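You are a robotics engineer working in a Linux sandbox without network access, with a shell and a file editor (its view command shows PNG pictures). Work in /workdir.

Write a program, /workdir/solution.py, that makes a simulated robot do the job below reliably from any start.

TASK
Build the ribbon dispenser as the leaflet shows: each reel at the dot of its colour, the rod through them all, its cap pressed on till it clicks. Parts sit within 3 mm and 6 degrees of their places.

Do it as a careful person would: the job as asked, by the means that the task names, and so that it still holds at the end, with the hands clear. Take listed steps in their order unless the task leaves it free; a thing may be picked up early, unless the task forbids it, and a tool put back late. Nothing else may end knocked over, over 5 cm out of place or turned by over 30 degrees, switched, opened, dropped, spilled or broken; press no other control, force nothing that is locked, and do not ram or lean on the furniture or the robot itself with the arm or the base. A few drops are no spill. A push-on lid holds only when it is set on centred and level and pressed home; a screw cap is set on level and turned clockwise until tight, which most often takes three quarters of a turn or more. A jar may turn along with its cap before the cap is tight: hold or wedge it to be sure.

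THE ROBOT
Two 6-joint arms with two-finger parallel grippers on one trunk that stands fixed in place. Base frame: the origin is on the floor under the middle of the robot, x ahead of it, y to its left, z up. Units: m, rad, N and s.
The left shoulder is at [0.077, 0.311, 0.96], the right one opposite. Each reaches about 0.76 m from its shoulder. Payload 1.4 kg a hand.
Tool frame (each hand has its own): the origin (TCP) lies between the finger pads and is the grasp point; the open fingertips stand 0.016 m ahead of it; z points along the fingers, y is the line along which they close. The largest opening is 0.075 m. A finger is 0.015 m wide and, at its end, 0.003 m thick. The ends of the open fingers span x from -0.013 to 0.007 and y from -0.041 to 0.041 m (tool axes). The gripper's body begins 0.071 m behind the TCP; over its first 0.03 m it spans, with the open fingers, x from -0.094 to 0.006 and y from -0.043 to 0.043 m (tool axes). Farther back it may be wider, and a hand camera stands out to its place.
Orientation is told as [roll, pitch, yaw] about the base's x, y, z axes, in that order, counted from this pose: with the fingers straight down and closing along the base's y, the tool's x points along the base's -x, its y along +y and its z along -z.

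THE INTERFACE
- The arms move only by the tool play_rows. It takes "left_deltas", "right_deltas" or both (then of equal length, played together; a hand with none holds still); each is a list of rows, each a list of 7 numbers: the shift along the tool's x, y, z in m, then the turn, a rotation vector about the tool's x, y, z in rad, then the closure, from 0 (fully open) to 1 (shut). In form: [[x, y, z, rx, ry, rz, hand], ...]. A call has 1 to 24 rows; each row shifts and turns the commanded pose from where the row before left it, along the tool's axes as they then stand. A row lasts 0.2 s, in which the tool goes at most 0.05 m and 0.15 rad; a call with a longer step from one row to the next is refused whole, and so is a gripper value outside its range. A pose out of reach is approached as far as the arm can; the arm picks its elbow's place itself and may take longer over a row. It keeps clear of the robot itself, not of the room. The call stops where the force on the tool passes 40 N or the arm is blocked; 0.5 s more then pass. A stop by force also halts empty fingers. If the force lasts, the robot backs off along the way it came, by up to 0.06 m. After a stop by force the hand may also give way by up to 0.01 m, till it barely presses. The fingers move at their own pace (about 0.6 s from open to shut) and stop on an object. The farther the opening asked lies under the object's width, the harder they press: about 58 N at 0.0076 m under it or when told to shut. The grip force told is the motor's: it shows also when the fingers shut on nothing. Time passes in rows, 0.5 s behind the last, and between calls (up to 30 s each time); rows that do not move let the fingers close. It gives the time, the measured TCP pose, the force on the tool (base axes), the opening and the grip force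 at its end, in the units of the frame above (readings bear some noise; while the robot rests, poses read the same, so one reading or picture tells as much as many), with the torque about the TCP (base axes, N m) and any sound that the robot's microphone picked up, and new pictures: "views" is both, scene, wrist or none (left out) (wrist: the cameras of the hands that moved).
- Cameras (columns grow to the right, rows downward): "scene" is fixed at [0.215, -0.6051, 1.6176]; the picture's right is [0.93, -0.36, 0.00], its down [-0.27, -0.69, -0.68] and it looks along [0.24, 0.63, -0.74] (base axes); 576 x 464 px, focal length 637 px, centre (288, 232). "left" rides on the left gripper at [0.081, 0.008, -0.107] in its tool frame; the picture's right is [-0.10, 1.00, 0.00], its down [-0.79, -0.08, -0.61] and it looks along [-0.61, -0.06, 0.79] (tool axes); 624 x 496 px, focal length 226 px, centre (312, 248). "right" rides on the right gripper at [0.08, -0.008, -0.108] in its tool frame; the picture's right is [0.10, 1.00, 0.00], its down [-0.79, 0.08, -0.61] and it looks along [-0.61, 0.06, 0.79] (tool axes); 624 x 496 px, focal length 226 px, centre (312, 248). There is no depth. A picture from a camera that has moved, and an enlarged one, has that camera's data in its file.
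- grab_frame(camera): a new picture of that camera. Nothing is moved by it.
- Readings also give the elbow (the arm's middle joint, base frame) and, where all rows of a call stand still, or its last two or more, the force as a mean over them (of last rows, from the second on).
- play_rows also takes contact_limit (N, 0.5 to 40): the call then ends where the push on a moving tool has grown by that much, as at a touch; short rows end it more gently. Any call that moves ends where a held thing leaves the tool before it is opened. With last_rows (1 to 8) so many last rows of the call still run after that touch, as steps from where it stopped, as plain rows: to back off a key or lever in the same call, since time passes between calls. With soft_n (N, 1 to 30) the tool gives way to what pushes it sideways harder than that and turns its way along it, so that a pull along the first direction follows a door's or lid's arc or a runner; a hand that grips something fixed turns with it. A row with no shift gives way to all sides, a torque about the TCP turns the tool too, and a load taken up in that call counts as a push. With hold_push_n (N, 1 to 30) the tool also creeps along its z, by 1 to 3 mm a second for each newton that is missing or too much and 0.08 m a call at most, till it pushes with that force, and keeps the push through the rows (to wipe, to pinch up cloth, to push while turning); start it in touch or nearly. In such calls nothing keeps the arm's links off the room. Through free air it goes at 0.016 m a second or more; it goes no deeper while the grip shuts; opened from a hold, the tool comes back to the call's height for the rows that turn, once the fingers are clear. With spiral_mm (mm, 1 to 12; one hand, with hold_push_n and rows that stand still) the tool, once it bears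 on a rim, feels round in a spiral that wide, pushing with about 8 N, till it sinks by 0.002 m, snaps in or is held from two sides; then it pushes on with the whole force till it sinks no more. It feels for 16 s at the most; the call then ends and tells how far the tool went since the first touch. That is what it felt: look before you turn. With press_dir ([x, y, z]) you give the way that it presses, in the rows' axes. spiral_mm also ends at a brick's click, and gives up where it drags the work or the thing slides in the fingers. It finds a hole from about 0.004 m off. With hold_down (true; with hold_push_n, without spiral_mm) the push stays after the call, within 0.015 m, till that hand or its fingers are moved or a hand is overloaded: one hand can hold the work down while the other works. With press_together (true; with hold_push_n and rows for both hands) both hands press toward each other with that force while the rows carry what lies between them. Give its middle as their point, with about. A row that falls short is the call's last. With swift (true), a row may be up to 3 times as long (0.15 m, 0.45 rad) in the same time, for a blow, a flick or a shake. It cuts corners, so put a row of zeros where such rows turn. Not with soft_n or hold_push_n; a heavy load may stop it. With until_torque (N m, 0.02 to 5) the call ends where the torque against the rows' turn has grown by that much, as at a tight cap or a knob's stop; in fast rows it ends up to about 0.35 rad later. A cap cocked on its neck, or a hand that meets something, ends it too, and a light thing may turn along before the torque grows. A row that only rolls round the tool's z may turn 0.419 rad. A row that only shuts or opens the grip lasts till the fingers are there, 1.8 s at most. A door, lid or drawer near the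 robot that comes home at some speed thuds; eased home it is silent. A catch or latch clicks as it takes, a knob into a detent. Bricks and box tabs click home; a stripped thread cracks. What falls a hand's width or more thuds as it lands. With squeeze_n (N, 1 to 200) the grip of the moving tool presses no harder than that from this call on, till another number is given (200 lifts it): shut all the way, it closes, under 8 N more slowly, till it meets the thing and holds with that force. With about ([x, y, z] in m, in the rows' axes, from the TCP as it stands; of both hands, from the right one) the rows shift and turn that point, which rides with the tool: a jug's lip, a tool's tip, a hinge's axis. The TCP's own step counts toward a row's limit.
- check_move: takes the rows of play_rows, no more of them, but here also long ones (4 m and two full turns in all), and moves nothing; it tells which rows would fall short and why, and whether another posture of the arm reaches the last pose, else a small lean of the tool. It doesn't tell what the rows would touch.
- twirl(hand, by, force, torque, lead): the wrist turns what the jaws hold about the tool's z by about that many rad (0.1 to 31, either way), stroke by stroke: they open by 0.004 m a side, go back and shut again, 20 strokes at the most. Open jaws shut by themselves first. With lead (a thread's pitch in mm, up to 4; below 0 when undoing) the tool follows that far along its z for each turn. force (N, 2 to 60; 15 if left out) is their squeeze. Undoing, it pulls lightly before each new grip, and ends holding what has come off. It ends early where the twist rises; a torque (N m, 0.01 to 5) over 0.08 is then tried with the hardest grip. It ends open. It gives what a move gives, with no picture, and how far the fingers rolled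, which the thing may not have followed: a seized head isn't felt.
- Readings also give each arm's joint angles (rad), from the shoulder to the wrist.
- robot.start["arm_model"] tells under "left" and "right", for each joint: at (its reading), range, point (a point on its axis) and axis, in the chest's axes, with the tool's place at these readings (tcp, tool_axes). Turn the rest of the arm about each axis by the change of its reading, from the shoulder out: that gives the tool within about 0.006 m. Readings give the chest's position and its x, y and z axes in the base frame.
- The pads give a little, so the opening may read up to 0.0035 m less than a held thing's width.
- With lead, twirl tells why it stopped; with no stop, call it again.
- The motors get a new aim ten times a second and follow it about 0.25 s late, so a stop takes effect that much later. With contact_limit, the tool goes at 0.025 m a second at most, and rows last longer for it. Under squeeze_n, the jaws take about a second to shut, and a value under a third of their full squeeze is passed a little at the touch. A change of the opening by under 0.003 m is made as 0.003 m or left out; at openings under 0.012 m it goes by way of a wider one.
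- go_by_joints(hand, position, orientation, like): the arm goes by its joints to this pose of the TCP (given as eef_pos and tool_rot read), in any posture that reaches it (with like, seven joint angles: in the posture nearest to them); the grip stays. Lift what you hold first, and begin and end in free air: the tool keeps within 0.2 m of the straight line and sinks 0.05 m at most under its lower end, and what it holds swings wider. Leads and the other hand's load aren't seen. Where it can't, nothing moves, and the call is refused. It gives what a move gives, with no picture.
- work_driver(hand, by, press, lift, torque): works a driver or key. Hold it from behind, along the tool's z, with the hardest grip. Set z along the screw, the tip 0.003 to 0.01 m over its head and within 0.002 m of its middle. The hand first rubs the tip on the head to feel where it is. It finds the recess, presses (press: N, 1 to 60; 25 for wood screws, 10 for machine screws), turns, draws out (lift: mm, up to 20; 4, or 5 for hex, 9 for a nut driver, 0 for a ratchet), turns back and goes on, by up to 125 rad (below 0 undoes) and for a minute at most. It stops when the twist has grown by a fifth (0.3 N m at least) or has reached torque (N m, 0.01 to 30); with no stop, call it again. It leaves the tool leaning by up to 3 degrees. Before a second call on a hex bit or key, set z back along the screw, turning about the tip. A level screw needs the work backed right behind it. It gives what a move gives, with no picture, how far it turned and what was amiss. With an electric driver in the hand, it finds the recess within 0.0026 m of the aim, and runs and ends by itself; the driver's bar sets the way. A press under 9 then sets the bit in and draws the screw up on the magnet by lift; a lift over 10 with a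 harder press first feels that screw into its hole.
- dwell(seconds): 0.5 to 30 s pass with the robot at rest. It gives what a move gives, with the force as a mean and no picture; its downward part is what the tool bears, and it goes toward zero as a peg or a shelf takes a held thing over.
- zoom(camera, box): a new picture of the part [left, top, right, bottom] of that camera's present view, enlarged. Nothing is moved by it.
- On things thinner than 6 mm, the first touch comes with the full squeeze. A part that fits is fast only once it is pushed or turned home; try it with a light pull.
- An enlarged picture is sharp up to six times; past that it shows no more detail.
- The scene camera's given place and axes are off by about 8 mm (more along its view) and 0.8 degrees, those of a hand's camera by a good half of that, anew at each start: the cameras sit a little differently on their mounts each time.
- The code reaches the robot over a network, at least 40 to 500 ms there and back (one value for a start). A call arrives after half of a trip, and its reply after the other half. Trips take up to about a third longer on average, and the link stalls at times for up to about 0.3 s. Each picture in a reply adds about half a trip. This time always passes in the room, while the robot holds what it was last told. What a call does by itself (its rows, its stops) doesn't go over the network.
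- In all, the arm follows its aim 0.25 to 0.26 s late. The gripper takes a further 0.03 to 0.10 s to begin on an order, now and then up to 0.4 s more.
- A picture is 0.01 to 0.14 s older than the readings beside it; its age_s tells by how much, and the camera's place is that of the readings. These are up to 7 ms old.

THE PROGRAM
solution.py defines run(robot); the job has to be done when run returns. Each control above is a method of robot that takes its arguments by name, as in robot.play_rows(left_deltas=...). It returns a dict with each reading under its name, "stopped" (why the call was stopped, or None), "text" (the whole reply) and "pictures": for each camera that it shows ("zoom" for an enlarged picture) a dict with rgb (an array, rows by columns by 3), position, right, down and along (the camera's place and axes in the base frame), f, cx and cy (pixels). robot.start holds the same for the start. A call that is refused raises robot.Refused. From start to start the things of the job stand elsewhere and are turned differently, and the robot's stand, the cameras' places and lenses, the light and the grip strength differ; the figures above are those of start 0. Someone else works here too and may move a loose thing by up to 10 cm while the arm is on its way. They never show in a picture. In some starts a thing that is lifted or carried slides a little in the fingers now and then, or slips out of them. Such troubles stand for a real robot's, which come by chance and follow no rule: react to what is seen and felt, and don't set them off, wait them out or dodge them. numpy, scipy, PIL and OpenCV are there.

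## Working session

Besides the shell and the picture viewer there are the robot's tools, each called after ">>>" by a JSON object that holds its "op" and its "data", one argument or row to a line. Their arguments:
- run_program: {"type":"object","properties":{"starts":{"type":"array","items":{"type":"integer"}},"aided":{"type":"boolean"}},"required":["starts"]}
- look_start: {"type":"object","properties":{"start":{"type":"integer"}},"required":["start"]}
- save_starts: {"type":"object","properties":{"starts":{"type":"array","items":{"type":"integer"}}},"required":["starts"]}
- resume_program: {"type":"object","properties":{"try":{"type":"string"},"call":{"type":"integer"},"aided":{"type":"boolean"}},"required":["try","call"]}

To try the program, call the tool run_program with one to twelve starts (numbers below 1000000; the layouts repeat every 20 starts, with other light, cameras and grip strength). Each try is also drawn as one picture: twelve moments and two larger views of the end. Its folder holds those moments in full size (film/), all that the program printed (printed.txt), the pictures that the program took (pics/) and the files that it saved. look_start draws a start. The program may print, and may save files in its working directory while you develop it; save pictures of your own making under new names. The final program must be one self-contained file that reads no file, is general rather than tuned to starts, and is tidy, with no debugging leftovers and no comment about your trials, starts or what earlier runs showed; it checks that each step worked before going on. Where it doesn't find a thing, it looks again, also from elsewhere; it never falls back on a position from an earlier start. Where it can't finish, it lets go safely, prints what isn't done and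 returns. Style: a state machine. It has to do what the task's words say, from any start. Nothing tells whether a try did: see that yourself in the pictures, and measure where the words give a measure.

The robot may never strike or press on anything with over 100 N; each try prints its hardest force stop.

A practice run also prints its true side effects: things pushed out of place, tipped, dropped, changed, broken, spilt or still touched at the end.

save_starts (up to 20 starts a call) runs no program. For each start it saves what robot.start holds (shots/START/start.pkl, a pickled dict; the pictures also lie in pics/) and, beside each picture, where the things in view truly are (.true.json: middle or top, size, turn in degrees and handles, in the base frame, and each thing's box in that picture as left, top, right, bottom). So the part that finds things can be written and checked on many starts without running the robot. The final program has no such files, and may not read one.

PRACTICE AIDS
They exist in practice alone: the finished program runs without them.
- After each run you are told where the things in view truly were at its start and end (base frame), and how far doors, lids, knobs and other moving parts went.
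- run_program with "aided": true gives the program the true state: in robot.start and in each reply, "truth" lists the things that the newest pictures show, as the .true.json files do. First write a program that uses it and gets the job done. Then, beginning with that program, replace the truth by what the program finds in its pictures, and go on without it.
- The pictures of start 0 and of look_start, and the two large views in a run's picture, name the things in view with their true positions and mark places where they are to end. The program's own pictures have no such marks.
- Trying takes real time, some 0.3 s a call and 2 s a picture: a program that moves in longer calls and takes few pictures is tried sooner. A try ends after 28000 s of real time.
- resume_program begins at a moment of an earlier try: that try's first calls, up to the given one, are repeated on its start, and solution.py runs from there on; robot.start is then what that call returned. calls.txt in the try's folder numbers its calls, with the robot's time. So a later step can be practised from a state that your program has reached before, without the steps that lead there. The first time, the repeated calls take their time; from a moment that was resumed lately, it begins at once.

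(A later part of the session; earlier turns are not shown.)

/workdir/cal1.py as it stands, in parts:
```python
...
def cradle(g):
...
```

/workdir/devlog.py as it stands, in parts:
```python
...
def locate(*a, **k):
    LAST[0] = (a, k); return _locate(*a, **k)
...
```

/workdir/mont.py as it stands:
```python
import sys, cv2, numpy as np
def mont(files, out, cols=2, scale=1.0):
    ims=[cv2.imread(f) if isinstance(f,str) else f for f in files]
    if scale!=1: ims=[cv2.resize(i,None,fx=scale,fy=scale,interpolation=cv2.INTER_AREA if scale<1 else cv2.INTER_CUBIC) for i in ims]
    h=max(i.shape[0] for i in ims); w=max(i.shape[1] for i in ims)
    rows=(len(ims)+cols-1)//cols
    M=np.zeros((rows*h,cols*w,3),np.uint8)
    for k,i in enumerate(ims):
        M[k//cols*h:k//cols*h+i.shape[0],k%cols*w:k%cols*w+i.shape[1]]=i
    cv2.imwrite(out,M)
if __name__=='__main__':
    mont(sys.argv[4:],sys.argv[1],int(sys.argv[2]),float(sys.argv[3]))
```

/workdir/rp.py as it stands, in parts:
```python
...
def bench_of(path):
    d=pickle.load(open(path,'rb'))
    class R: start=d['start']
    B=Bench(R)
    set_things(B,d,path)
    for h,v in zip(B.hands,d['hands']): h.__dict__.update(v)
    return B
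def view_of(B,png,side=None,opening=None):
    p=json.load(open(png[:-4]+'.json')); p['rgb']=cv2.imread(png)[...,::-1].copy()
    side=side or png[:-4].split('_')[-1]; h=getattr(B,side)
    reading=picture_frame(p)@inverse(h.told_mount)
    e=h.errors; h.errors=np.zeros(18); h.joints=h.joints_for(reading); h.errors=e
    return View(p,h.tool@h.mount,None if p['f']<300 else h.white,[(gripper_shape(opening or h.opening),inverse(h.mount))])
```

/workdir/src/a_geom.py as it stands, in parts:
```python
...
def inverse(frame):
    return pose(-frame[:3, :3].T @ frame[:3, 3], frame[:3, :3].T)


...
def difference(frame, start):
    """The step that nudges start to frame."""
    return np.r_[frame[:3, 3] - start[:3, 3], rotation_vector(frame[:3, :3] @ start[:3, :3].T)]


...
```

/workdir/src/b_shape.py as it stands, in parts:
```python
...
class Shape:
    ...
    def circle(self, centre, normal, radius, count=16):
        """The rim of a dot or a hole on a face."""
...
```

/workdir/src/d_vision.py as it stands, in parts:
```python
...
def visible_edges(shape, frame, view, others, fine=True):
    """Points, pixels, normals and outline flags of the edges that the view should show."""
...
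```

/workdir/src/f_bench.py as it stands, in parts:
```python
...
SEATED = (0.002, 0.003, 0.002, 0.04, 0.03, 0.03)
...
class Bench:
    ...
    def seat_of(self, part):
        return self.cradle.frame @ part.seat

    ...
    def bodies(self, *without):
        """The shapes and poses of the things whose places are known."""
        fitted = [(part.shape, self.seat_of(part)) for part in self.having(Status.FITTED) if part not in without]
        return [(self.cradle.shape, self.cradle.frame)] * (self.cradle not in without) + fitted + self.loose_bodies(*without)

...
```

```bash
cd /workdir && for s in runs/041_start*; do echo $s; grep "offset cap" $s/notes.txt | head -3; done; cat shots/*/../3/pics/*scene.true.json 2>/dev/null | head -30; ls shots | head; ls shots/3
```

```text
runs/041_start15
[612]    offset cap 0.92 84 [ 1.3  0.6  3.1 64.2  1.3  2.1]
[619]    offset cap 0.76 93 [  0.4   0.4   0.8  14.   16.6 -18.7]
runs/041_start16
[621]    offset cap 0.84 83 [ 1.   0.4  2.6 18.8  2.2 -7.8]
[627]    offset cap 0.71 87 [  0.    0.5   0.4  29.   -5.  -16.7]
runs/041_start20
[778]    offset cap 1.0 61 [ -0.9   2.4   1.4 -23.7   2.4  -0.3]
[786]    offset cap 0.98 60 [ -1.6   2.9   0.7 -12.    3.5  -9.8]
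[795]    offset cap 0.97 60 [ -1.6   2.9   0.7 -16.7   3.5 -15.8]
runs/041_start27
[614]    offset cap 0.98 93 [  0.9   1.4   0.5 -14.3  -0.   -2.9]
[620]    offset cap 0.67 87 [ 0.7  1.6  0.3 -7.6 -3.8 -0.6]
[626]    offset cap 0.65 87 [ 0.7  1.6  0.2 -8.2 -5.3 -3.7]
runs/041_start28
[571]    offset cap 0.84 82 [-0.8  1.1  1.6  1.1 -0.2  2.3]
[577]    offset cap 0.74 87 [ -1.8  -0.2   1.3 -14.6  -1.2  -0.5]
runs/041_start30
[523]    offset cap 0.89 92 [ -0.1   0.2   3.6 -13.4  11.6  -6.2]
[529]    offset cap 0.81 87 [ -0.9  -0.1   1.3  -5.6  -0.7 -14. ]
runs/041_start33
[621]    offset cap 0.99 92 [  0.2   0.8  -0.4 -34.2 -15.7  -6.6]
[627]    offset cap 0.93 87 [ -0.2   1.1   0.3 -27.1  -2.8 -14.5]
[633]    offset cap 0.91 87 [ -0.3   1.    0.2 -27.1  -3.7 -18.2]
runs/041_start34
[597]    offset cap 0.87 92 [  0.5   0.8   0.2 -25.9  -7.2   8.7]
[603]    offset cap 0.75 87 [ -0.6  -0.2   1.6 -14.6  -1.5  -6.3]
runs/041_start41
[616]    offset cap 0.84 93 [  0.7   0.4   2.3 -32.7   8.9  -1.7]
[622]    offset cap 0.53 87 [  0.1  -1.6   0.1   2.8  -4.3 -13.6]
[624]    offset cap 0.7 87 [ 0.2 -2.1 -1.3  1.6 -4.1  6.1]
runs/041_start44
[581]    offset cap 0.91 92 [  1.2  -2.7   0.1  -4.1 -12.7   5.1]
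[587]    offset cap 0.81 93 [-0.  -0.2  1.7 11.7  1.5 -8.9]
runs/041_start46
[583]    offset cap 0.87 93 [ 0.6  0.1  2.4  2.5 10.3 -8.2]
[589]    offset cap 0.79 93 [ -0.5   0.1   1.5   0.3   1.  -18. ]
runs/041_start49
[601]    offset cap 1.0 63 [ -1.5   2.3   1.  -18.3   1.9   0.9]
[607]    offset cap 0.75 63 [ -2.    2.7   0.5 -17.5  11.7 -16.3]
[613]    offset cap 0.88 58 [ -2.1   2.7   0.6 -18.   -3.6 -12.2]
{"time_s": 0.0, "things": [{"name": "dispenser cradle", "centre": [0.531, 0.042, 0.755], "size": [0.243, 0.084, 0.03], "yaw": 55.0, "tilt": 0, "foot_top_z": [0.74, 0.77], "box": [199, 213, 279, 246]}, {"name": "end board", "centre": [0.54, 0.24, 0.773], "size": [0.009, 0.058, 0.066], "yaw": -90.0, "tilt": 0, "foot_top_z": [0.74, 0.806], "box": [176, 248, 194, 275]}, {"name": "end board", "centre": [0.54, -0.14, 0.773], "size": [0.009, 0.058, 0.066], "yaw": -90.0, "tilt": 0, "foot_top_z": [0.74, 0.806], "box": [281, 177, 296, 196]}, {"name": "divider", "centre": [0.355, -0.14, 0.767], "size": [0.006, 0.058, 0.054], "yaw": -90.0, "tilt": 0, "foot_top_z": [0.74, 0.794], "box": [325, 215, 342, 237]}, {"name": "divider", "centre": [0.355, -0.195, 0.767], "size": [0.006, 0.058, 0.054], "yaw": -90.0, "tilt": 0, "foot_top_z": [0.74, 0.794], "box": [339, 204, 356, 227]}, {"name": "divider", "centre": [0.355, -0.25, 0.767], "size": [0.006, 0.058, 0.054], "yaw": -90.0, "tilt": 0, "foot_top_z": [0.74, 0.794], "box": [352, 194, 369, 217]}, {"name": "divider", "centre": [0.45, -0.17, 0.767], "size": [0.006, 0.058, 0.054], "yaw": -90.0, "tilt": 0, "foot_top_z": [0.74, 0.794], "box": [309, 191, 325, 213]}, {"name": "divider", "centre": [0.45, -0.225, 0.767], "size": [0.006, 0.058, 0.054], "yaw": -90.0, "tilt": 0, "foot_top_z": [0.74, 0.794], "box": [323, 181, 339, 203]}, {"name":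 "red satin reel", "centre": [0.45, 0.302, 0.765], "size": [0.049, 0.049, 0.024], "yaw": 180.0, "tilt": 90, "foot_top_z": [0.74, 0.789], "box": [177, 286, 197, 307]}, {"name": "orange satin reel", "centre": [0.355, 0.24, 0.765], "size": [0.049, 0.049, 0.024], "yaw": 180.0, "tilt": 90, "foot_top_z": [0.74, 0.789], "box": [219, 294, 239, 316]}, {"name": "yellow satin reel", "centre": [0.45, 0.364, 0.765], "size": [0.049, 0.049, 0.024], "yaw": 180.0, "tilt": 90, "foot_top_z": [0.74, 0.789], "box": [158, 300, 177, 321]}, {"name": "green satin reel", "centre": [0.355, 0.364, 0.765], "size": [0.049, 0.049, 0.024], "yaw": 180.0, "tilt": 90, "foot_top_z": [0.74, 0.789], "box": [180, 323, 201, 345]}, {"name": "blue satin reel", "centre": [0.45, 0.24, 0.765], "size": [0.049, 0.049, 0.024], "yaw": 180.0, "tilt": 90, "foot_top_z": [0.74, 0.789], "box": [196, 272, 216, 293]}, {"name": "purple satin reel", "centre": [0.355, 0.302, 0.765], "size": [0.049, 0.049, 0.024], "yaw": 180.0, "tilt": 90, "foot_top_z": [0.74, 0.789], "box": [200, 308, 220, 330]}, {"name": "reel rod", "centre": [0.355, 0.055, 0.756], "size": [0.02, 0.02, 0.254], "yaw": -90.0, "tilt": 90, "foot_top_z": [0.746, 0.766], "box": [245, 240, 316, 296]}, {"name": "rod cap", "centre": [0.54, -0.23, 0.749], "size": [0.018, 0.018, 0.02], "yaw": 90.0, "tilt": 90, "foot_top_z": [0.74, 0.758], "box": [306, 175, 314, 183]}]}{"time_s": 0.0, "things": [{"name": "dispenser cradle", "centre": [0.531, 0.042, 0.755], "size": [0.243, 0.084, 0.03], "yaw": 55.0, "tilt": 0, "foot_top_z": [0.74, 0.77], "box": [199, 213, 279, 246]}, {"name": "end board", "centre": [0.54, 0.24, 0.773], "size": [0.009, 0.058, 0.066], "yaw": -90.0, "tilt": 0, "foot_top_z": [0.74, 0.806], "box": [176, 248, 194, 275]}, {"name": "end board", "centre": [0.54, -0.14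, 0.773], "size": [0.009, 0.058, 0.066], "yaw": -90.0, "tilt": 0, "foot_top_z": [0.74, 0.806], "box": [281, 177, 296, 196]}, {"name": "divider", "centre": [0.355, -0.14, 0.767], "size": [0.006, 0.058, 0.054], "yaw": -90.0, "tilt": 0, "foot_top_z": [0.74, 0.794], "box": [325, 215, 342, 237]}, {"name": "divider", "centre": [0.355, -0.195, 0.767], "size": [0.006, 0.058, 0.054], "yaw": -90.0, "tilt": 0, "foot_top_z": [0.74, 0.794], "box": [339, 204, 356, 227]}, {"name": "divider", "centre": [0.355, -0.25, 0.767], "size": [0.006, 0.058, 0.054], "yaw": -90.0, "tilt": 0, "foot_top_z": [0.74, 0.794], "box": [352, 194, 369, 217]}, {"name": "divider", "centre": [0.45, -0.17, 0.767], "size": [0.006, 0.058, 0.054], "yaw": -90.0, "tilt": 0, "foot_top_z": [0.74, 0.794], "box": [309, 191, 325, 213]}, {"name": "divider", "centre": [0.45, -0.225, 0.767], "size": [0.006, 0.058, 0.054], "yaw": -90.0, "tilt": 0, "foot_top_z": [0.74, 0.794], "box": [323, 181, 339, 203]}, {"name": "red satin reel", "centre": [0.45, 0.302, 0.765], "size": [0.049, 0.049, 0.024], "yaw": 180.0, "tilt": 90, "foot_top_z": [0.74, 0.789], "box": [177, 286, 197, 307]}, {"name": "orange satin reel", "centre": [0.355, 0.24, 0.765], "size": [0.049, 0.049, 0.024], "yaw": 180.0, "tilt": 90, "foot_top_z": [0.74, 0.789], "box": [219, 294, 239, 316]}, {"name": "yellow satin reel", "centre": [0.45, 0.364, 0.765], "size": [0.049, 0.049, 0.024], "yaw": 180.0, "tilt": 90, "foot_top_z": [0.74, 0.789], "box": [158, 300, 177, 321]}, {"name": "green satin reel", "centre": [0.355, 0.364, 0.765], "size": [0.049, 0.049, 0.024], "yaw": 180.0, "tilt": 90, "foot_top_z": [0.74, 0.789], "box": [180, 323, 201, 345]}, {"name": "blue satin reel", "centre": [0.45, 0.24, 0.765], "size": [0.049, 0.049, 0.024], "yaw": 180.0, "tilt": 90, "foot_top_z":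 [0.74, 0.789], "box": [196, 272, 216, 293]}, {"name": "purple satin reel", "centre": [0.355, 0.302, 0.765], "size": [0.049, 0.049, 0.024], "yaw": 180.0, "tilt": 90, "foot_top_z": [0.74, 0.789], "box": [200, 308, 220, 330]}, {"name": "reel rod", "centre": [0.355, 0.055, 0.756], "size": [0.02, 0.02, 0.254], "yaw": -90.0, "tilt": 90, "foot_top_z": [0.746, 0.766], "box": [245, 240, 316, 296]}, {"name": "rod cap", "centre": [0.54, -0.23, 0.749], "size": [0.018, 0.018, 0.02], "yaw": 90.0, "tilt": 90, "foot_top_z": [0.74, 0.758], "box": [306, 175, 314, 183]}]}{"time_s": 0.0, "things": [{"name": "dispenser cradle", "centre": [0.531, 0.042, 0.755], "size": [0.243, 0.084, 0.03], "yaw": 55.0, "tilt": 0, "foot_top_z": [0.74, 0.77], "box": [199, 213, 279, 246]}, {"name": "end board", "centre": [0.54, 0.24, 0.773], "size": [0.009, 0.058, 0.066], "yaw": -90.0, "tilt": 0, "foot_top_z": [0.74, 0.806], "box": [176, 248, 194, 275]}, {"name": "end board", "centre": [0.54, -0.14, 0.773], "size": [0.009, 0.058, 0.066], "yaw": -90.0, "tilt": 0, "foot_top_z": [0.74, 0.806], "box": [281, 177, 296, 196]}, {"name": "divider", "centre": [0.355, -0.14, 0.767], "size": [0.006, 0.058, 0.054], "yaw": -90.0, "tilt": 0, "foot_top_z": [0.74, 0.794], "box": [325, 215, 342, 237]}, {"name": "divider", "centre": [0.355, -0.195, 0.767], "size": [0.006, 0.058, 0.054], "yaw": -90.0, "tilt": 0, "foot_top_z": [0.74, 0.794], "box": [339, 204, 356, 227]}, {"name": "divider", "centre": [0.355, -0.25, 0.767], "size": [0.006, 0.058, 0.054], "yaw": -90.0, "tilt": 0, "foot_top_z": [0.74, 0.794], "box": [352, 194, 369, 217]}, {"name": "divider", "centre": [0.45, -0.17, 0.767], "size": [0.006, 0.058, 0.054], "yaw": -90.0, "tilt": 0, "foot_top_z": [0.74, 0.794], "box": [309, 191, 325, 213]}, {"name": "divider", "centre": [0.45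, -0.225, 0.767], "size": [0.006, 0.058, 0.054], "yaw": -90.0, "tilt": 0, "foot_top_z": [0.74, 0.794], "box": [323, 181, 339, 203]}, {"name": "red satin reel", "centre": [0.45, 0.302, 0.765], "size": [0.049, 0.049, 0.024], "yaw": 180.0, "tilt": 90, "foot_top_z": [0.74, 0.789], "box": [177, 286, 197, 307]}, {"name": "orange satin reel", "centre": [0.355, 0.24, 0.765], "size": [0.049, 0.049, 0.024], "yaw": 180.0, "tilt": 90, "foot_top_z": [0.74, 0.789], "box": [219, 294, 239, 316]}, {"name": "yellow satin reel", "centre": [0.45, 0.364, 0.765], "size": [0.049, 0.049, 0.024], "yaw": 180.0, "tilt": 90, "foot_top_z": [0.74, 0.789], "box": [158, 300, 177, 321]}, {"name": "green satin reel", "centre": [0.355, 0.364, 0.765], "size": [0.049, 0.049, 0.024], "yaw": 180.0, "tilt": 90, "foot_top_z": [0.74, 0.789], "box": [180, 323, 201, 345]}, {"name": "blue satin reel", "centre": [0.45, 0.24, 0.765], "size": [0.049, 0.049, 0.024], "yaw": 180.0, "tilt": 90, "foot_top_z": [0.74, 0.789], "box": [196, 272, 216, 293]}, {"name": "purple satin reel", "centre": [0.355, 0.302, 0.765], "size": [0.049, 0.049, 0.024], "yaw": 180.0, "tilt": 90, "foot_top_z": [0.74, 0.789], "box": [200, 308, 220, 330]}, {"name": "reel rod", "centre": [0.355, 0.055, 0.756], "size": [0.02, 0.02, 0.254], "yaw": -90.0, "tilt": 90, "foot_top_z": [0.746, 0.766], "box": [245, 240, 316, 296]}, {"name": "rod cap", "centre": [0.54, -0.23, 0.749], "size": [0.018, 0.018, 0.02], "yaw": 90.0, "tilt": 90, "foot_top_z": [0.74, 0.758], "box": [306, 175, 314, 183]}]}{"time_s": 0.0, "things": [{"name": "dispenser cradle", "centre": [0.531, 0.042, 0.755], "size": [0.243, 0.084, 0.03], "yaw": 55.0, "tilt": 0, "foot_top_z": [0.74, 0.77], "box": [199, 213, 279, 246]}, {"name": "end board", "centre": [0.54, 0.24, 0.773], "size": [0.009,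 0.058, 0.066], "yaw": -90.0, "tilt": 0, "foot_top_z": [0.74, 0.806], "box": [176, 248, 194, 275]}, {"name": "end board", "centre": [0.54, -0.14, 0.773], "size": [0.009, 0.058, 0.066], "yaw": -90.0, "tilt": 0, "foot_top_z": [0.74, 0.806], "box": [281, 177, 296, 196]}, {"name": "divider", "centre": [0.355, -0.14, 0.767], "size": [0.006, 0.058, 0.054], "yaw": -90.0, "tilt": 0, "foot_top_z": [0.74, 0.794], "box": [325, 215, 342, 237]}, {"name": "divider", "centre": [0.355, -0.195, 0.767], "size": [0.006, 0.058, 0.054], "yaw": -90.0, "tilt": 0, "foot_top_z": [0.74, 0.794], "box": [339, 204, 356, 227]}, {"name": "divider", "centre": [0.355, -0.25, 0.767], "size": [0.006, 0.058, 0.054], "yaw": -90.0, "tilt": 0, "foot_top_z": [0.74, 0.794], "box": [352, 194, 369, 217]}, {"name": "divider", "centre": [0.45, -0.17, 0.767], "size": [0.006, 0.058, 0.054], "yaw": -90.0, "tilt": 0, "foot_top_z": [0.74, 0.794], "box": [309, 191, 325, 213]}, {"name": "divider", "centre": [0.45, -0.225, 0.767], "size": [0.006, 0.058, 0.054], "yaw": -90.0, "tilt": 0, "foot_top_z": [0.74, 0.794], "box": [323, 181, 339, 203]}, {"name": "red satin reel", "centre": [0.45, 0.302, 0.765], "size": [0.049, 0.049, 0.024], "yaw": 180.0, "tilt": 90, "foot_top_z": [0.74, 0.789], "box": [177, 286, 197, 307]}, {"name": "orange satin reel", "centre": [0.355, 0.24, 0.765], "size": [0.049, 0.049, 0.024], "yaw": 180.0, "tilt": 90, "foot_top_z": [0.74, 0.789], "box": [219, 294, 239, 316]}, {"name": "yellow satin reel", "centre": [0.45, 0.364, 0.765], "size": [0.049, 0.049, 0.024], "yaw": 180.0, "tilt": 90, "foot_top_z": [0.74, 0.789], "box": [158, 300, 177, 321]}, {"name": "green satin reel", "centre": [0.355, 0.364, 0.765], "size": [0.049, 0.049, 0.024], "yaw": 180.0, "tilt": 90, "foot_top_z": [0.74, 0.789], "box": [180,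 323, 201, 345]}, {"name": "blue satin reel", "centre": [0.45, 0.24, 0.765], "size": [0.049, 0.049, 0.024], "yaw": 180.0, "tilt": 90, "foot_top_z": [0.74, 0.789], "box": [196, 272, 216, 293]}, {"name": "purple satin reel", "centre": [0.355, 0.302, 0.765], "size": [0.049, 0.049, 0.024], "yaw": 180.0, "tilt": 90, "foot_top_z": [0.74, 0.789], "box": [200, 308, 220, 330]}, {"name": "reel rod", "centre": [0.355, 0.055, 0.756], "size": [0.02, 0.02, 0.254], "yaw": -90.0, "tilt": 90, "foot_top_z": [0.746, 0.766], "box": [245, 240, 316, 296]}, {"name": "rod cap", "centre": [0.54, -0.23, 0.749], "size": [0.018, 0.018, 0.02], "yaw": 90.0, "tilt": 90, "foot_top_z": [0.74, 0.758], "box": [306, 175, 314, 183]}]}{"time_s": 0.0, "things": [{"name": "dispenser cradle", "centre": [0.531, 0.042, 0.755], "size": [0.243, 0.084, 0.03], "yaw": 55.0, "tilt": 0, "foot_top_z": [0.74, 0.77], "box": [199, 213, 279, 246]}, {"name": "end board", "centre": [0.54, 0.24, 0.773], "size": [0.009, 0.058, 0.066], "yaw": -90.0, "tilt": 0, "foot_top_z": [0.74, 0.806], "box": [176, 248, 194, 275]}, {"name": "end board", "centre": [0.54, -0.14, 0.773], "size": [0.009, 0.058, 0.066], "yaw": -90.0, "tilt": 0, "foot_top_z": [0.74, 0.806], "box": [281, 177, 296, 196]}, {"name": "divider", "centre": [0.355, -0.14, 0.767], "size": [0.006, 0.058, 0.054], "yaw": -90.0, "tilt": 0, "foot_top_z": [0.74, 0.794], "box": [325, 215, 342, 237]}, {"name": "divider", "centre": [0.355, -0.195, 0.767], "size": [0.006, 0.058, 0.054], "yaw": -90.0, "tilt": 0, "foot_top_z": [0.74, 0.794], "box": [339, 204, 356, 227]}, {"name": "divider", "centre": [0.355, -0.25, 0.767], "size": [0.006, 0.058, 0.054], "yaw": -90.0, "tilt": 0, "foot_top_z": [0.74, 0.794], "box": [352, 194, 369, 217]}, {"name": "divider", "centre": [0.45, -0.17, 0.767],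 "size": [0.006, 0.058, 0.054], "yaw": -90.0, "tilt": 0, "foot_top_z": [0.74, 0.794], "box": [309, 191, 325, 213]}, {"name": "divider", "centre": [0.45, -0.225, 0.767], "size": [0.006, 0.058, 0.054], "yaw": -90.0, "tilt": 0, "foot_top_z": [0.74, 0.794], "box": [323, 181, 339, 203]}, {"name": "red satin reel", "centre": [0.45, 0.302, 0.765], "size": [0.049, 0.049, 0.024], "yaw": 180.0, "tilt": 90, "foot_top_z": [0.74, 0.789], "box": [177, 286, 197, 307]}, {"name": "orange satin reel", "centre": [0.355, 0.24, 0.765], "size": [0.049, 0.049, 0.024], "yaw": 180.0, "tilt": 90, "foot_top_z": [0.74, 0.789], "box": [219, 294, 239, 316]}, {"name": "yellow satin reel", "centre": [0.45, 0.364, 0.765], "size": [0.049, 0.049, 0.024], "yaw"< truncated 27630 characters >, "box": [219, 294, 239, 316]}, {"name": "yellow satin reel", "centre": [0.45, 0.364, 0.765], "size": [0.049, 0.049, 0.024], "yaw": 180.0, "tilt": 90, "foot_top_z": [0.74, 0.789], "box": [158, 300, 177, 321]}, {"name": "green satin reel", "centre": [0.355, 0.364, 0.765], "size": [0.049, 0.049, 0.024], "yaw": 180.0, "tilt": 90, "foot_top_z": [0.74, 0.789], "box": [180, 323, 201, 345]}, {"name": "blue satin reel", "centre": [0.45, 0.24, 0.765], "size": [0.049, 0.049, 0.024], "yaw": 180.0, "tilt": 90, "foot_top_z": [0.74, 0.789], "box": [196, 272, 216, 293]}, {"name": "purple satin reel", "centre": [0.355, 0.302, 0.765], "size": [0.049, 0.049, 0.024], "yaw": 180.0, "tilt": 90, "foot_top_z": [0.74, 0.789], "box": [200, 308, 220, 330]}, {"name": "reel rod", "centre": [0.355, 0.055, 0.756], "size": [0.02, 0.02, 0.254], "yaw": -90.0, "tilt": 90, "foot_top_z": [0.746, 0.766], "box": [245, 240, 316, 296]}, {"name": "rod cap", "centre": [0.54, -0.23, 0.749], "size": [0.018, 0.018, 0.02], "yaw": 90.0, "tilt": 90, "foot_top_z": [0.74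, 0.758], "box": [306, 175, 314, 183]}]}{"time_s": 0.0, "things": [{"name": "dispenser cradle", "centre": [0.531, 0.042, 0.755], "size": [0.243, 0.084, 0.03], "yaw": 55.0, "tilt": 0, "foot_top_z": [0.74, 0.77], "box": [199, 213, 279, 246]}, {"name": "end board", "centre": [0.54, 0.24, 0.773], "size": [0.009, 0.058, 0.066], "yaw": -90.0, "tilt": 0, "foot_top_z": [0.74, 0.806], "box": [176, 248, 194, 275]}, {"name": "end board", "centre": [0.54, -0.14, 0.773], "size": [0.009, 0.058, 0.066], "yaw": -90.0, "tilt": 0, "foot_top_z": [0.74, 0.806], "box": [281, 177, 296, 196]}, {"name": "divider", "centre": [0.355, -0.14, 0.767], "size": [0.006, 0.058, 0.054], "yaw": -90.0, "tilt": 0, "foot_top_z": [0.74, 0.794], "box": [325, 215, 342, 237]}, {"name": "divider", "centre": [0.355, -0.195, 0.767], "size": [0.006, 0.058, 0.054], "yaw": -90.0, "tilt": 0, "foot_top_z": [0.74, 0.794], "box": [339, 204, 356, 227]}, {"name": "divider", "centre": [0.355, -0.25, 0.767], "size": [0.006, 0.058, 0.054], "yaw": -90.0, "tilt": 0, "foot_top_z": [0.74, 0.794], "box": [352, 194, 369, 217]}, {"name": "divider", "centre": [0.45, -0.17, 0.767], "size": [0.006, 0.058, 0.054], "yaw": -90.0, "tilt": 0, "foot_top_z": [0.74, 0.794], "box": [309, 191, 325, 213]}, {"name": "divider", "centre": [0.45, -0.225, 0.767], "size": [0.006, 0.058, 0.054], "yaw": -90.0, "tilt": 0, "foot_top_z": [0.74, 0.794], "box": [323, 181, 339, 203]}, {"name": "red satin reel", "centre": [0.45, 0.302, 0.765], "size": [0.049, 0.049, 0.024], "yaw": 180.0, "tilt": 90, "foot_top_z": [0.74, 0.789], "box": [177, 286, 197, 307]}, {"name": "orange satin reel", "centre": [0.355, 0.24, 0.765], "size": [0.049, 0.049, 0.024], "yaw": 180.0, "tilt": 90, "foot_top_z": [0.74, 0.789], "box": [219, 294, 239, 316]}, {"name": "yellow satin reel",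 "centre": [0.45, 0.364, 0.765], "size": [0.049, 0.049, 0.024], "yaw": 180.0, "tilt": 90, "foot_top_z": [0.74, 0.789], "box": [158, 300, 177, 321]}, {"name": "green satin reel", "centre": [0.355, 0.364, 0.765], "size": [0.049, 0.049, 0.024], "yaw": 180.0, "tilt": 90, "foot_top_z": [0.74, 0.789], "box": [180, 323, 201, 345]}, {"name": "blue satin reel", "centre": [0.45, 0.24, 0.765], "size": [0.049, 0.049, 0.024], "yaw": 180.0, "tilt": 90, "foot_top_z": [0.74, 0.789], "box": [196, 272, 216, 293]}, {"name": "purple satin reel", "centre": [0.355, 0.302, 0.765], "size": [0.049, 0.049, 0.024], "yaw": 180.0, "tilt": 90, "foot_top_z": [0.74, 0.789], "box": [200, 308, 220, 330]}, {"name": "reel rod", "centre": [0.355, 0.055, 0.756], "size": [0.02, 0.02, 0.254], "yaw": -90.0, "tilt": 90, "foot_top_z": [0.746, 0.766], "box": [245, 240, 316, 296]}, {"name": "rod cap", "centre": [0.54, -0.23, 0.749], "size": [0.018, 0.018, 0.02], "yaw": 90.0, "tilt": 90, "foot_top_z": [0.74, 0.758], "box": [306, 175, 314, 183]}]}{"time_s": 0.0, "things": [{"name": "dispenser cradle", "centre": [0.531, 0.042, 0.755], "size": [0.243, 0.084, 0.03], "yaw": 55.0, "tilt": 0, "foot_top_z": [0.74, 0.77], "box": [199, 213, 279, 246]}, {"name": "end board", "centre": [0.54, 0.24, 0.773], "size": [0.009, 0.058, 0.066], "yaw": -90.0, "tilt": 0, "foot_top_z": [0.74, 0.806], "box": [176, 248, 194, 275]}, {"name": "end board", "centre": [0.54, -0.14, 0.773], "size": [0.009, 0.058, 0.066], "yaw": -90.0, "tilt": 0, "foot_top_z": [0.74, 0.806], "box": [281, 177, 296, 196]}, {"name": "divider", "centre": [0.355, -0.14, 0.767], "size": [0.006, 0.058, 0.054], "yaw": -90.0, "tilt": 0, "foot_top_z": [0.74, 0.794], "box": [325, 215, 342, 237]}, {"name": "divider", "centre": [0.355, -0.195, 0.767], "size": [0.006, 0.058, 0.054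], "yaw": -90.0, "tilt": 0, "foot_top_z": [0.74, 0.794], "box": [339, 204, 356, 227]}, {"name": "divider", "centre": [0.355, -0.25, 0.767], "size": [0.006, 0.058, 0.054], "yaw": -90.0, "tilt": 0, "foot_top_z": [0.74, 0.794], "box": [352, 194, 369, 217]}, {"name": "divider", "centre": [0.45, -0.17, 0.767], "size": [0.006, 0.058, 0.054], "yaw": -90.0, "tilt": 0, "foot_top_z": [0.74, 0.794], "box": [309, 191, 325, 213]}, {"name": "divider", "centre": [0.45, -0.225, 0.767], "size": [0.006, 0.058, 0.054], "yaw": -90.0, "tilt": 0, "foot_top_z": [0.74, 0.794], "box": [323, 181, 339, 203]}, {"name": "red satin reel", "centre": [0.45, 0.302, 0.765], "size": [0.049, 0.049, 0.024], "yaw": 180.0, "tilt": 90, "foot_top_z": [0.74, 0.789], "box": [177, 286, 197, 307]}, {"name": "orange satin reel", "centre": [0.355, 0.24, 0.765], "size": [0.049, 0.049, 0.024], "yaw": 180.0, "tilt": 90, "foot_top_z": [0.74, 0.789], "box": [219, 294, 239, 316]}, {"name": "yellow satin reel", "centre": [0.45, 0.364, 0.765], "size": [0.049, 0.049, 0.024], "yaw": 180.0, "tilt": 90, "foot_top_z": [0.74, 0.789], "box": [158, 300, 177, 321]}, {"name": "green satin reel", "centre": [0.355, 0.364, 0.765], "size": [0.049, 0.049, 0.024], "yaw": 180.0, "tilt": 90, "foot_top_z": [0.74, 0.789], "box": [180, 323, 201, 345]}, {"name": "blue satin reel", "centre": [0.45, 0.24, 0.765], "size": [0.049, 0.049, 0.024], "yaw": 180.0, "tilt": 90, "foot_top_z": [0.74, 0.789], "box": [196, 272, 216, 293]}, {"name": "purple satin reel", "centre": [0.355, 0.302, 0.765], "size": [0.049, 0.049, 0.024], "yaw": 180.0, "tilt": 90, "foot_top_z": [0.74, 0.789], "box": [200, 308, 220, 330]}, {"name": "reel rod", "centre": [0.355, 0.055, 0.756], "size": [0.02, 0.02, 0.254], "yaw": -90.0, "tilt": 90, "foot_top_z": [0.746, 0.766], "box": [245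, 240, 316, 296]}, {"name": "rod cap", "centre": [0.54, -0.23, 0.749], "size": [0.018, 0.018, 0.02], "yaw": 90.0, "tilt": 90, "foot_top_z": [0.74, 0.758], "box": [306, 175, 314, 183]}]}{"time_s": 0.0, "things": [{"name": "dispenser cradle", "centre": [0.531, 0.042, 0.755], "size": [0.243, 0.084, 0.03], "yaw": 55.0, "tilt": 0, "foot_top_z": [0.74, 0.77], "box": [199, 213, 279, 246]}, {"name": "end board", "centre": [0.54, 0.24, 0.773], "size": [0.009, 0.058, 0.066], "yaw": -90.0, "tilt": 0, "foot_top_z": [0.74, 0.806], "box": [176, 248, 194, 275]}, {"name": "end board", "centre": [0.54, -0.14, 0.773], "size": [0.009, 0.058, 0.066], "yaw": -90.0, "tilt": 0, "foot_top_z": [0.74, 0.806], "box": [281, 177, 296, 196]}, {"name": "divider", "centre": [0.355, -0.14, 0.767], "size": [0.006, 0.058, 0.054], "yaw": -90.0, "tilt": 0, "foot_top_z": [0.74, 0.794], "box": [325, 215, 342, 237]}, {"name": "divider", "centre": [0.355, -0.195, 0.767], "size": [0.006, 0.058, 0.054], "yaw": -90.0, "tilt": 0, "foot_top_z": [0.74, 0.794], "box": [339, 204, 356, 227]}, {"name": "divider", "centre": [0.355, -0.25, 0.767], "size": [0.006, 0.058, 0.054], "yaw": -90.0, "tilt": 0, "foot_top_z": [0.74, 0.794], "box": [352, 194, 369, 217]}, {"name": "divider", "centre": [0.45, -0.17, 0.767], "size": [0.006, 0.058, 0.054], "yaw": -90.0, "tilt": 0, "foot_top_z": [0.74, 0.794], "box": [309, 191, 325, 213]}, {"name": "divider", "centre": [0.45, -0.225, 0.767], "size": [0.006, 0.058, 0.054], "yaw": -90.0, "tilt": 0, "foot_top_z": [0.74, 0.794], "box": [323, 181, 339, 203]}, {"name": "red satin reel", "centre": [0.45, 0.302, 0.765], "size": [0.049, 0.049, 0.024], "yaw": 180.0, "tilt": 90, "foot_top_z": [0.74, 0.789], "box": [177, 286, 197, 307]}, {"name": "orange satin reel", "centre": [0.355, 0.24, 0.765], "size":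 [0.049, 0.049, 0.024], "yaw": 180.0, "tilt": 90, "foot_top_z": [0.74, 0.789], "box": [219, 294, 239, 316]}, {"name": "yellow satin reel", "centre": [0.45, 0.364, 0.765], "size": [0.049, 0.049, 0.024], "yaw": 180.0, "tilt": 90, "foot_top_z": [0.74, 0.789], "box": [158, 300, 177, 321]}, {"name": "green satin reel", "centre": [0.355, 0.364, 0.765], "size": [0.049, 0.049, 0.024], "yaw": 180.0, "tilt": 90, "foot_top_z": [0.74, 0.789], "box": [180, 323, 201, 345]}, {"name": "blue satin reel", "centre": [0.45, 0.24, 0.765], "size": [0.049, 0.049, 0.024], "yaw": 180.0, "tilt": 90, "foot_top_z": [0.74, 0.789], "box": [196, 272, 216, 293]}, {"name": "purple satin reel", "centre": [0.355, 0.302, 0.765], "size": [0.049, 0.049, 0.024], "yaw": 180.0, "tilt": 90, "foot_top_z": [0.74, 0.789], "box": [200, 308, 220, 330]}, {"name": "reel rod", "centre": [0.355, 0.055, 0.756], "size": [0.02, 0.02, 0.254], "yaw": -90.0, "tilt": 90, "foot_top_z": [0.746, 0.766], "box": [245, 240, 316, 296]}, {"name": "rod cap", "centre": [0.54, -0.23, 0.749], "size": [0.018, 0.018, 0.02], "yaw": 90.0, "tilt": 90, "foot_top_z": [0.74, 0.758], "box": [306, 175, 314, 183]}]}{"time_s": 0.0, "things": [{"name": "dispenser cradle", "centre": [0.531, 0.042, 0.755], "size": [0.243, 0.084, 0.03], "yaw": 55.0, "tilt": 0, "foot_top_z": [0.74, 0.77], "box": [199, 213, 279, 246]}, {"name": "end board", "centre": [0.54, 0.24, 0.773], "size": [0.009, 0.058, 0.066], "yaw": -90.0, "tilt": 0, "foot_top_z": [0.74, 0.806], "box": [176, 248, 194, 275]}, {"name": "end board", "centre": [0.54, -0.14, 0.773], "size": [0.009, 0.058, 0.066], "yaw": -90.0, "tilt": 0, "foot_top_z": [0.74, 0.806], "box": [281, 177, 296, 196]}, {"name": "divider", "centre": [0.355, -0.14, 0.767], "size": [0.006, 0.058, 0.054], "yaw": -90.0, "tilt": 0,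 "foot_top_z": [0.74, 0.794], "box": [325, 215, 342, 237]}, {"name": "divider", "centre": [0.355, -0.195, 0.767], "size": [0.006, 0.058, 0.054], "yaw": -90.0, "tilt": 0, "foot_top_z": [0.74, 0.794], "box": [339, 204, 356, 227]}, {"name": "divider", "centre": [0.355, -0.25, 0.767], "size": [0.006, 0.058, 0.054], "yaw": -90.0, "tilt": 0, "foot_top_z": [0.74, 0.794], "box": [352, 194, 369, 217]}, {"name": "divider", "centre": [0.45, -0.17, 0.767], "size": [0.006, 0.058, 0.054], "yaw": -90.0, "tilt": 0, "foot_top_z": [0.74, 0.794], "box": [309, 191, 325, 213]}, {"name": "divider", "centre": [0.45, -0.225, 0.767], "size": [0.006, 0.058, 0.054], "yaw": -90.0, "tilt": 0, "foot_top_z": [0.74, 0.794], "box": [323, 181, 339, 203]}, {"name": "red satin reel", "centre": [0.45, 0.302, 0.765], "size": [0.049, 0.049, 0.024], "yaw": 180.0, "tilt": 90, "foot_top_z": [0.74, 0.789], "box": [177, 286, 197, 307]}, {"name": "orange satin reel", "centre": [0.355, 0.24, 0.765], "size": [0.049, 0.049, 0.024], "yaw": 180.0, "tilt": 90, "foot_top_z": [0.74, 0.789], "box": [219, 294, 239, 316]}, {"name": "yellow satin reel", "centre": [0.45, 0.364, 0.765], "size": [0.049, 0.049, 0.024], "yaw": 180.0, "tilt": 90, "foot_top_z": [0.74, 0.789], "box": [158, 300, 177, 321]}, {"name": "green satin reel", "centre": [0.355, 0.364, 0.765], "size": [0.049, 0.049, 0.024], "yaw": 180.0, "tilt": 90, "foot_top_z": [0.74, 0.789], "box": [180, 323, 201, 345]}, {"name": "blue satin reel", "centre": [0.45, 0.24, 0.765], "size": [0.049, 0.049, 0.024], "yaw": 180.0, "tilt": 90, "foot_top_z": [0.74, 0.789], "box": [196, 272, 216, 293]}, {"name": "purple satin reel", "centre": [0.355, 0.302, 0.765], "size": [0.049, 0.049, 0.024], "yaw": 180.0, "tilt": 90, "foot_top_z": [0.74, 0.789], "box": [200, 308, 220, 330]}, {"name":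 "reel rod", "centre": [0.355, 0.055, 0.756], "size": [0.02, 0.02, 0.254], "yaw": -90.0, "tilt": 90, "foot_top_z": [0.746, 0.766], "box": [245, 240, 316, 296]}, {"name": "rod cap", "centre": [0.54, -0.23, 0.749], "size": [0.018, 0.018, 0.02], "yaw": 90.0, "tilt": 90, "foot_top_z": [0.74, 0.758], "box": [306, 175, 314, 183]}]}{"time_s": 0.0, "things": [{"name": "dispenser cradle", "centre": [0.531, 0.042, 0.755], "size": [0.243, 0.084, 0.03], "yaw": 55.0, "tilt": 0, "foot_top_z": [0.74, 0.77], "box": [199, 213, 279, 246]}, {"name": "end board", "centre": [0.54, 0.24, 0.773], "size": [0.009, 0.058, 0.066], "yaw": -90.0, "tilt": 0, "foot_top_z": [0.74, 0.806], "box": [176, 248, 194, 275]}, {"name": "end board", "centre": [0.54, -0.14, 0.773], "size": [0.009, 0.058, 0.066], "yaw": -90.0, "tilt": 0, "foot_top_z": [0.74, 0.806], "box": [281, 177, 296, 196]}, {"name": "divider", "centre": [0.355, -0.14, 0.767], "size": [0.006, 0.058, 0.054], "yaw": -90.0, "tilt": 0, "foot_top_z": [0.74, 0.794], "box": [325, 215, 342, 237]}, {"name": "divider", "centre": [0.355, -0.195, 0.767], "size": [0.006, 0.058, 0.054], "yaw": -90.0, "tilt": 0, "foot_top_z": [0.74, 0.794], "box": [339, 204, 356, 227]}, {"name": "divider", "centre": [0.355, -0.25, 0.767], "size": [0.006, 0.058, 0.054], "yaw": -90.0, "tilt": 0, "foot_top_z": [0.74, 0.794], "box": [352, 194, 369, 217]}, {"name": "divider", "centre": [0.45, -0.17, 0.767], "size": [0.006, 0.058, 0.054], "yaw": -90.0, "tilt": 0, "foot_top_z": [0.74, 0.794], "box": [309, 191, 325, 213]}, {"name": "divider", "centre": [0.45, -0.225, 0.767], "size": [0.006, 0.058, 0.054], "yaw": -90.0, "tilt": 0, "foot_top_z": [0.74, 0.794], "box": [323, 181, 339, 203]}, {"name": "red satin reel", "centre": [0.45, 0.302, 0.765], "size": [0.049, 0.049, 0.024], "yaw":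 180.0, "tilt": 90, "foot_top_z": [0.74, 0.789], "box": [177, 286, 197, 307]}, {"name": "orange satin reel", "centre": [0.355, 0.24, 0.765], "size": [0.049, 0.049, 0.024], "yaw": 180.0, "tilt": 90, "foot_top_z": [0.74, 0.789], "box": [219, 294, 239, 316]}, {"name": "yellow satin reel", "centre": [0.45, 0.364, 0.765], "size": [0.049, 0.049, 0.024], "yaw": 180.0, "tilt": 90, "foot_top_z": [0.74, 0.789], "box": [158, 300, 177, 321]}, {"name": "green satin reel", "centre": [0.355, 0.364, 0.765], "size": [0.049, 0.049, 0.024], "yaw": 180.0, "tilt": 90, "foot_top_z": [0.74, 0.789], "box": [180, 323, 201, 345]}, {"name": "blue satin reel", "centre": [0.45, 0.24, 0.765], "size": [0.049, 0.049, 0.024], "yaw": 180.0, "tilt": 90, "foot_top_z": [0.74, 0.789], "box": [196, 272, 216, 293]}, {"name": "purple satin reel", "centre": [0.355, 0.302, 0.765], "size": [0.049, 0.049, 0.024], "yaw": 180.0, "tilt": 90, "foot_top_z": [0.74, 0.789], "box": [200, 308, 220, 330]}, {"name": "reel rod", "centre": [0.355, 0.055, 0.756], "size": [0.02, 0.02, 0.254], "yaw": -90.0, "tilt": 90, "foot_top_z": [0.746, 0.766], "box": [245, 240, 316, 296]}, {"name": "rod cap", "centre": [0.54, -0.23, 0.749], "size": [0.018, 0.018, 0.02], "yaw": 90.0, "tilt": 90, "foot_top_z": [0.74, 0.758], "box": [306, 175, 314, 183]}]}0
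1
10
11
12
13
14
15
16
17
pics
start.pkl
```

```bash
cd /workdir && ls runs/041_start46/film; ls runs/041_start46 | grep ov | tail -5; ls runs/041_start46/pics | tail -50 | grep png | head -30
```

```text
00_0s.png
01_35s.png
02_73s.png
03_108s.png
04_186s.png
05_259s.png
06_319s.png
07_438s.png
08_607s.png
09_748s.png
10_877s.png
11_994s.png
ov037_load.jpg
ov038_cap.jpg
ov039_cap.jpg
ov040_load.jpg
ov041_load.jpg
575_zoom.png
577_zoom.png
583_zoom.png
586_zoom.png
590_zoom.png
595_zoom.png
609_zoom.png
619_zoom.png
624_zoom.png
637_zoom.png
640_zoom.png
644_zoom.png
647_zoom.png
648_zoom.png
649_zoom.png
650_zoom.png
651_zoom.png
652_zoom.png
653_zoom.png
654_zoom.png
655_zoom.png
656_zoom.png
657_zoom.png
658_zoom.png
659_zoom.png
```

```bash
cd /workdir && python3 mont.py v/m.png 2 0.8 runs/041_start46/pics/640_zoom.png runs/041_start46/pics/647_zoom.png
```

```text
(no output)
```

View /workdir/v/m.png

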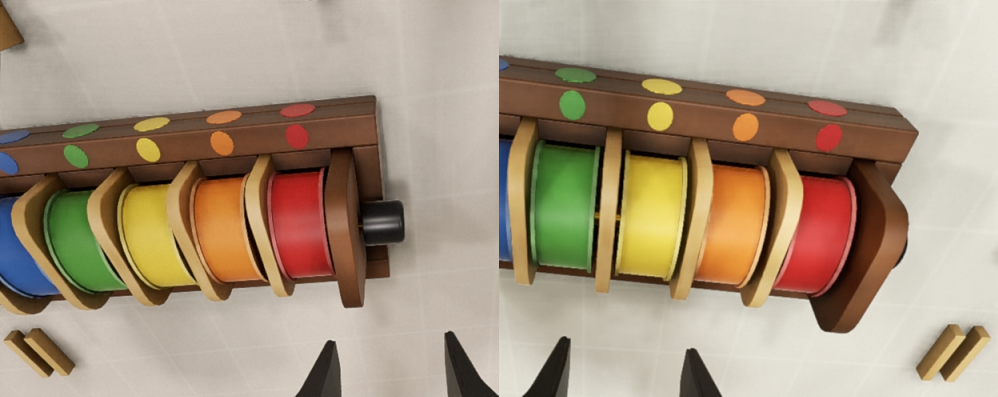

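```bash
cd /workdir && python3 - <<'E'
import cv2
a=[cv2.imread(f'runs/041_start46/pics/{n}_zoom.png') for n in (637,644)]
import numpy as np
cv2.imwrite('v/m.png',np.hstack([cv2.resize(x,None,fx=1.1,fy=1.1) for x in a]))
E
```

```text
(no output)
```

View /workdir/v/m.png

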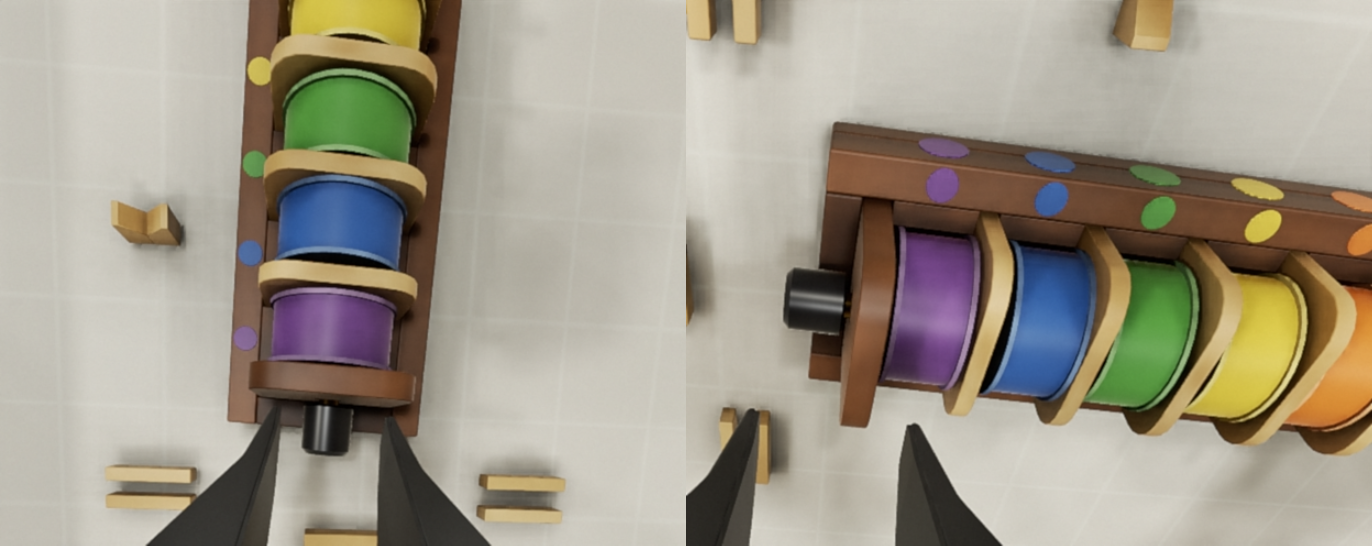

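```bash
cd /workdir && sed -n 358,370p runs/041_start44/notes.txt; ls runs/041_start44/pics | grep png | tail -22 | tr '\n' ' '; sed -n 585,589p runs/041_start44/calls.txt | cut -c1-150; cat rp.py | head -40
```

```text
[575]      left 2.2 [ 0.2  0.  -0.8  1.9 -0.8 -4.4] [-1.3 10.   1.8] 0.019
[575]      right 2.4 [ 1.2  0.  -0.9 -0.3 -2.1  2. ] [-0.4 -8.8  0.6] 0.0177
[581] close view right 0.87 220 [ 1.1 -1.6  0.1 -0.   4.5 -2.8]
[581]    offset cap 0.91 92 [  1.2  -2.7   0.1  -4.1 -12.7   5.1]
[581] ===== centre_rod 1197
[581] STATE centre_rod_581
[584] close view left 0.9 387 [-2.4  1.2  1.8 -3.3 -3.6 -4. ]
[584]    offset rod 0.97 64 [  0.9  -2.1   0.1 -18.8  -0.  -10.9]
[587] close view right 0.92 373 [-0.4  0.6 -0.4 -0.9 -2.1  9.8]
[587]    offset cap 0.81 93 [-0.  -0.2  1.7 11.7  1.5 -8.9]
[587] ends [-2.1 -0.2]
[587] ===== finish 1208
[587] STATE finish_587
585_zoom.png 589_zoom.png 602_zoom.png 610_zoom.png 615_zoom.png 630_zoom.png 633_zoom.png 636_zoom.png 639_zoom.png 640_zoom.png 641_zoom.png 642_zoom.png 643_zoom.png 644_zoom.png 645_zoom.png 646_zoom.png 649_zoom.png 650_zoom.png 651_zoom.png 652_zoom.png 653_zoom.png 654_zoom.png 585 833.8 s play_rows
586 838.6 s play_rows
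587 838.6 s zoom
588 841.7 s play_rows
589 843.4 s play_rows
from dev import *
import json, os
def set_things(B, d, path):
    import os
    if len(d['things'][0]) == 2:
        homes = pickle.load(open(os.path.dirname(path) + '/state_turn_cradle.pkl', 'rb'))['things'] if os.path.exists(os.path.dirname(path) + '/state_turn_cradle.pkl') else d['things']
        d['things'] = [(f, s, h[0], 'FITTED' if s is not None else 'LOOSE' if f is not None else 'MISSING') for (f, s), h in zip(d['things'], homes)]
    for t, (f, s, h, st) in zip((B.cradle, *B.parts), d['things']): t.frame, t.seat, t.home, t.status = f, s, h, Status[st]
def bench_of(path):
    d=pickle.load(open(path,'rb'))
    class R: start=d['start']
    B=Bench(R)
    set_things(B,d,path)
    for h,v in zip(B.hands,d['hands']): h.__dict__.update(v)
    return B
def view_of(B,png,side=None,opening=None):
    p=json.load(open(png[:-4]+'.json')); p['rgb']=cv2.imread(png)[...,::-1].copy()
    side=side or png[:-4].split('_')[-1]; h=getattr(B,side)
    reading=picture_frame(p)@inverse(h.told_mount)
    e=h.errors; h.errors=np.zeros(18); h.joints=h.joints_for(reading); h.errors=e
    return View(p,h.tool@h.mount,None if p['f']<300 else h.white,[(gripper_shape(opening or h.opening),inverse(h.mount))])
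```

```bash
cd /workdir && cat dev.py && cat > t31.py <<'E'
from rp import *
B=bench_of('runs/041_start44/state_finish_587.pkl')
v=view_of(B,'runs/041_start44/pics/639_zoom.png','right')
part=B.cap
s=locate(part.shape,B.seat_of(part),SEATED,[v],B.bodies(part),0.8*part.play)
print(s.score,s.count,(difference(inverse(B.cradle.frame)@s.frame,part.seat)*1e3).round(1))
im=cv2.resize(v.rgb[...,::-1].copy(),None,fx=4,fy=4,interpolation=cv2.INTER_CUBIC)
P=visible_edges(part.shape,s.frame,v,B.bodies(part))[1]
for p in P: cv2.circle(im,tuple(int(a) for a in np.round((p+.5)*4-.5)),1,(0,255,0),-1)
for p in visible_edges(B.cradle.shape,B.cradle.frame,v,B.bodies(B.cradle))[1]: cv2.circle(im,tuple(int(a) for a in np.round((p+.5)*4-.5)),1,(255,0,255),-1)
c=((P.mean(0))*4).astype(int)
cv2.imwrite('v/m.png',im[max(0,c[1]-250):c[1]+250,max(0,c[0]-300):c[0]+300])
E
python3 t31.py
```

```text
import glob,pickle,sys,time
for f in sorted(glob.glob('/workdir/src/[a-y]_*.py')): exec(compile(open(f).read(),f,'exec'))
from mont import mont
np.set_printoptions(precision=2,suppress=True,linewidth=200)
def overlay(v,bodies,others=(),k=2,crop=None):
    im=cv2.resize(v.rgb[...,::-1],None,fx=k,fy=k,interpolation=cv2.INTER_CUBIC)
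    for j,(sh,T) in enumerate(bodies):
        for p in visible_edges(sh,T,v,[b for i,b in enumerate(bodies) if i!=j]+list(others))[1]: cv2.circle(im,tuple(np.round((p+0.5)*k-0.5).astype(int)),1,[(0,255,0),(255,0,255),(255,255,0)][j%3],-1)
    return im if crop is None else im[crop[1]*k:crop[3]*k,crop[0]*k:crop[2]*k]
def rpy2R(r): return Rotation.from_euler('xyz',r).as_matrix()@np.diag([-1.,1,-1])

def note(*a): print(*a)
def mm(a): return (np.asarray(a)*1e3).round(1)
def show(*a,**k): pass
def logview(e): return View(e['picture'],e['frame'],e['white'],[(gripper_shape(e['opening']),inverse(e['mount']))])
def keep(*a): pass
def unkeep(path):
    d=pickle.load(open(path,'rb'))
    def sh(x): s=Shape.__new__(Shape); s.__dict__.update(x); return s
    vs=[View(dict(rgb=v['rgb'],f=v['focal'],cx=v['centre'][0]+.5,cy=v['centre'][1]+.5),v['frame'],v['white'],[(sh(s),f) for s,f in b]) for v,b in d['views']]
    return sh(d['shape']),d['guess'],d['spread'],vs,[(sh(s),f) for s,f in d['others']],d['reach']
1.0 27 [  0.   -2.2   1.6 -11.1  -0.9   9.2]
```

View /workdir/v/m.png

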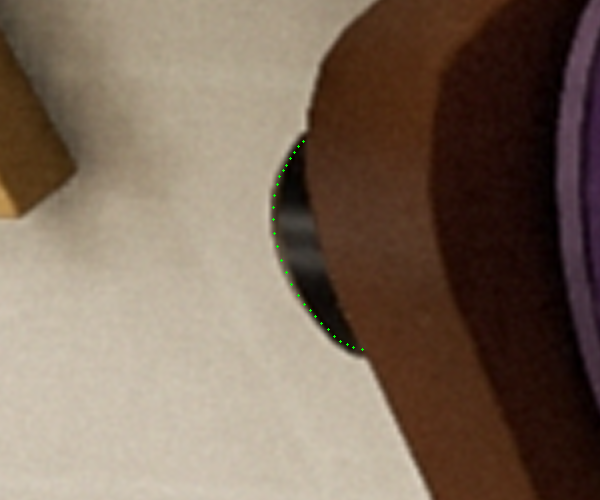

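```bash
cd /workdir && sed -i 's/639_zoom/636_zoom/' t31.py && python3 t31.py
```

```text
0.8064516129032258 93 [-0.  -0.2  1.7 11.7  1.4 -9.1]
```

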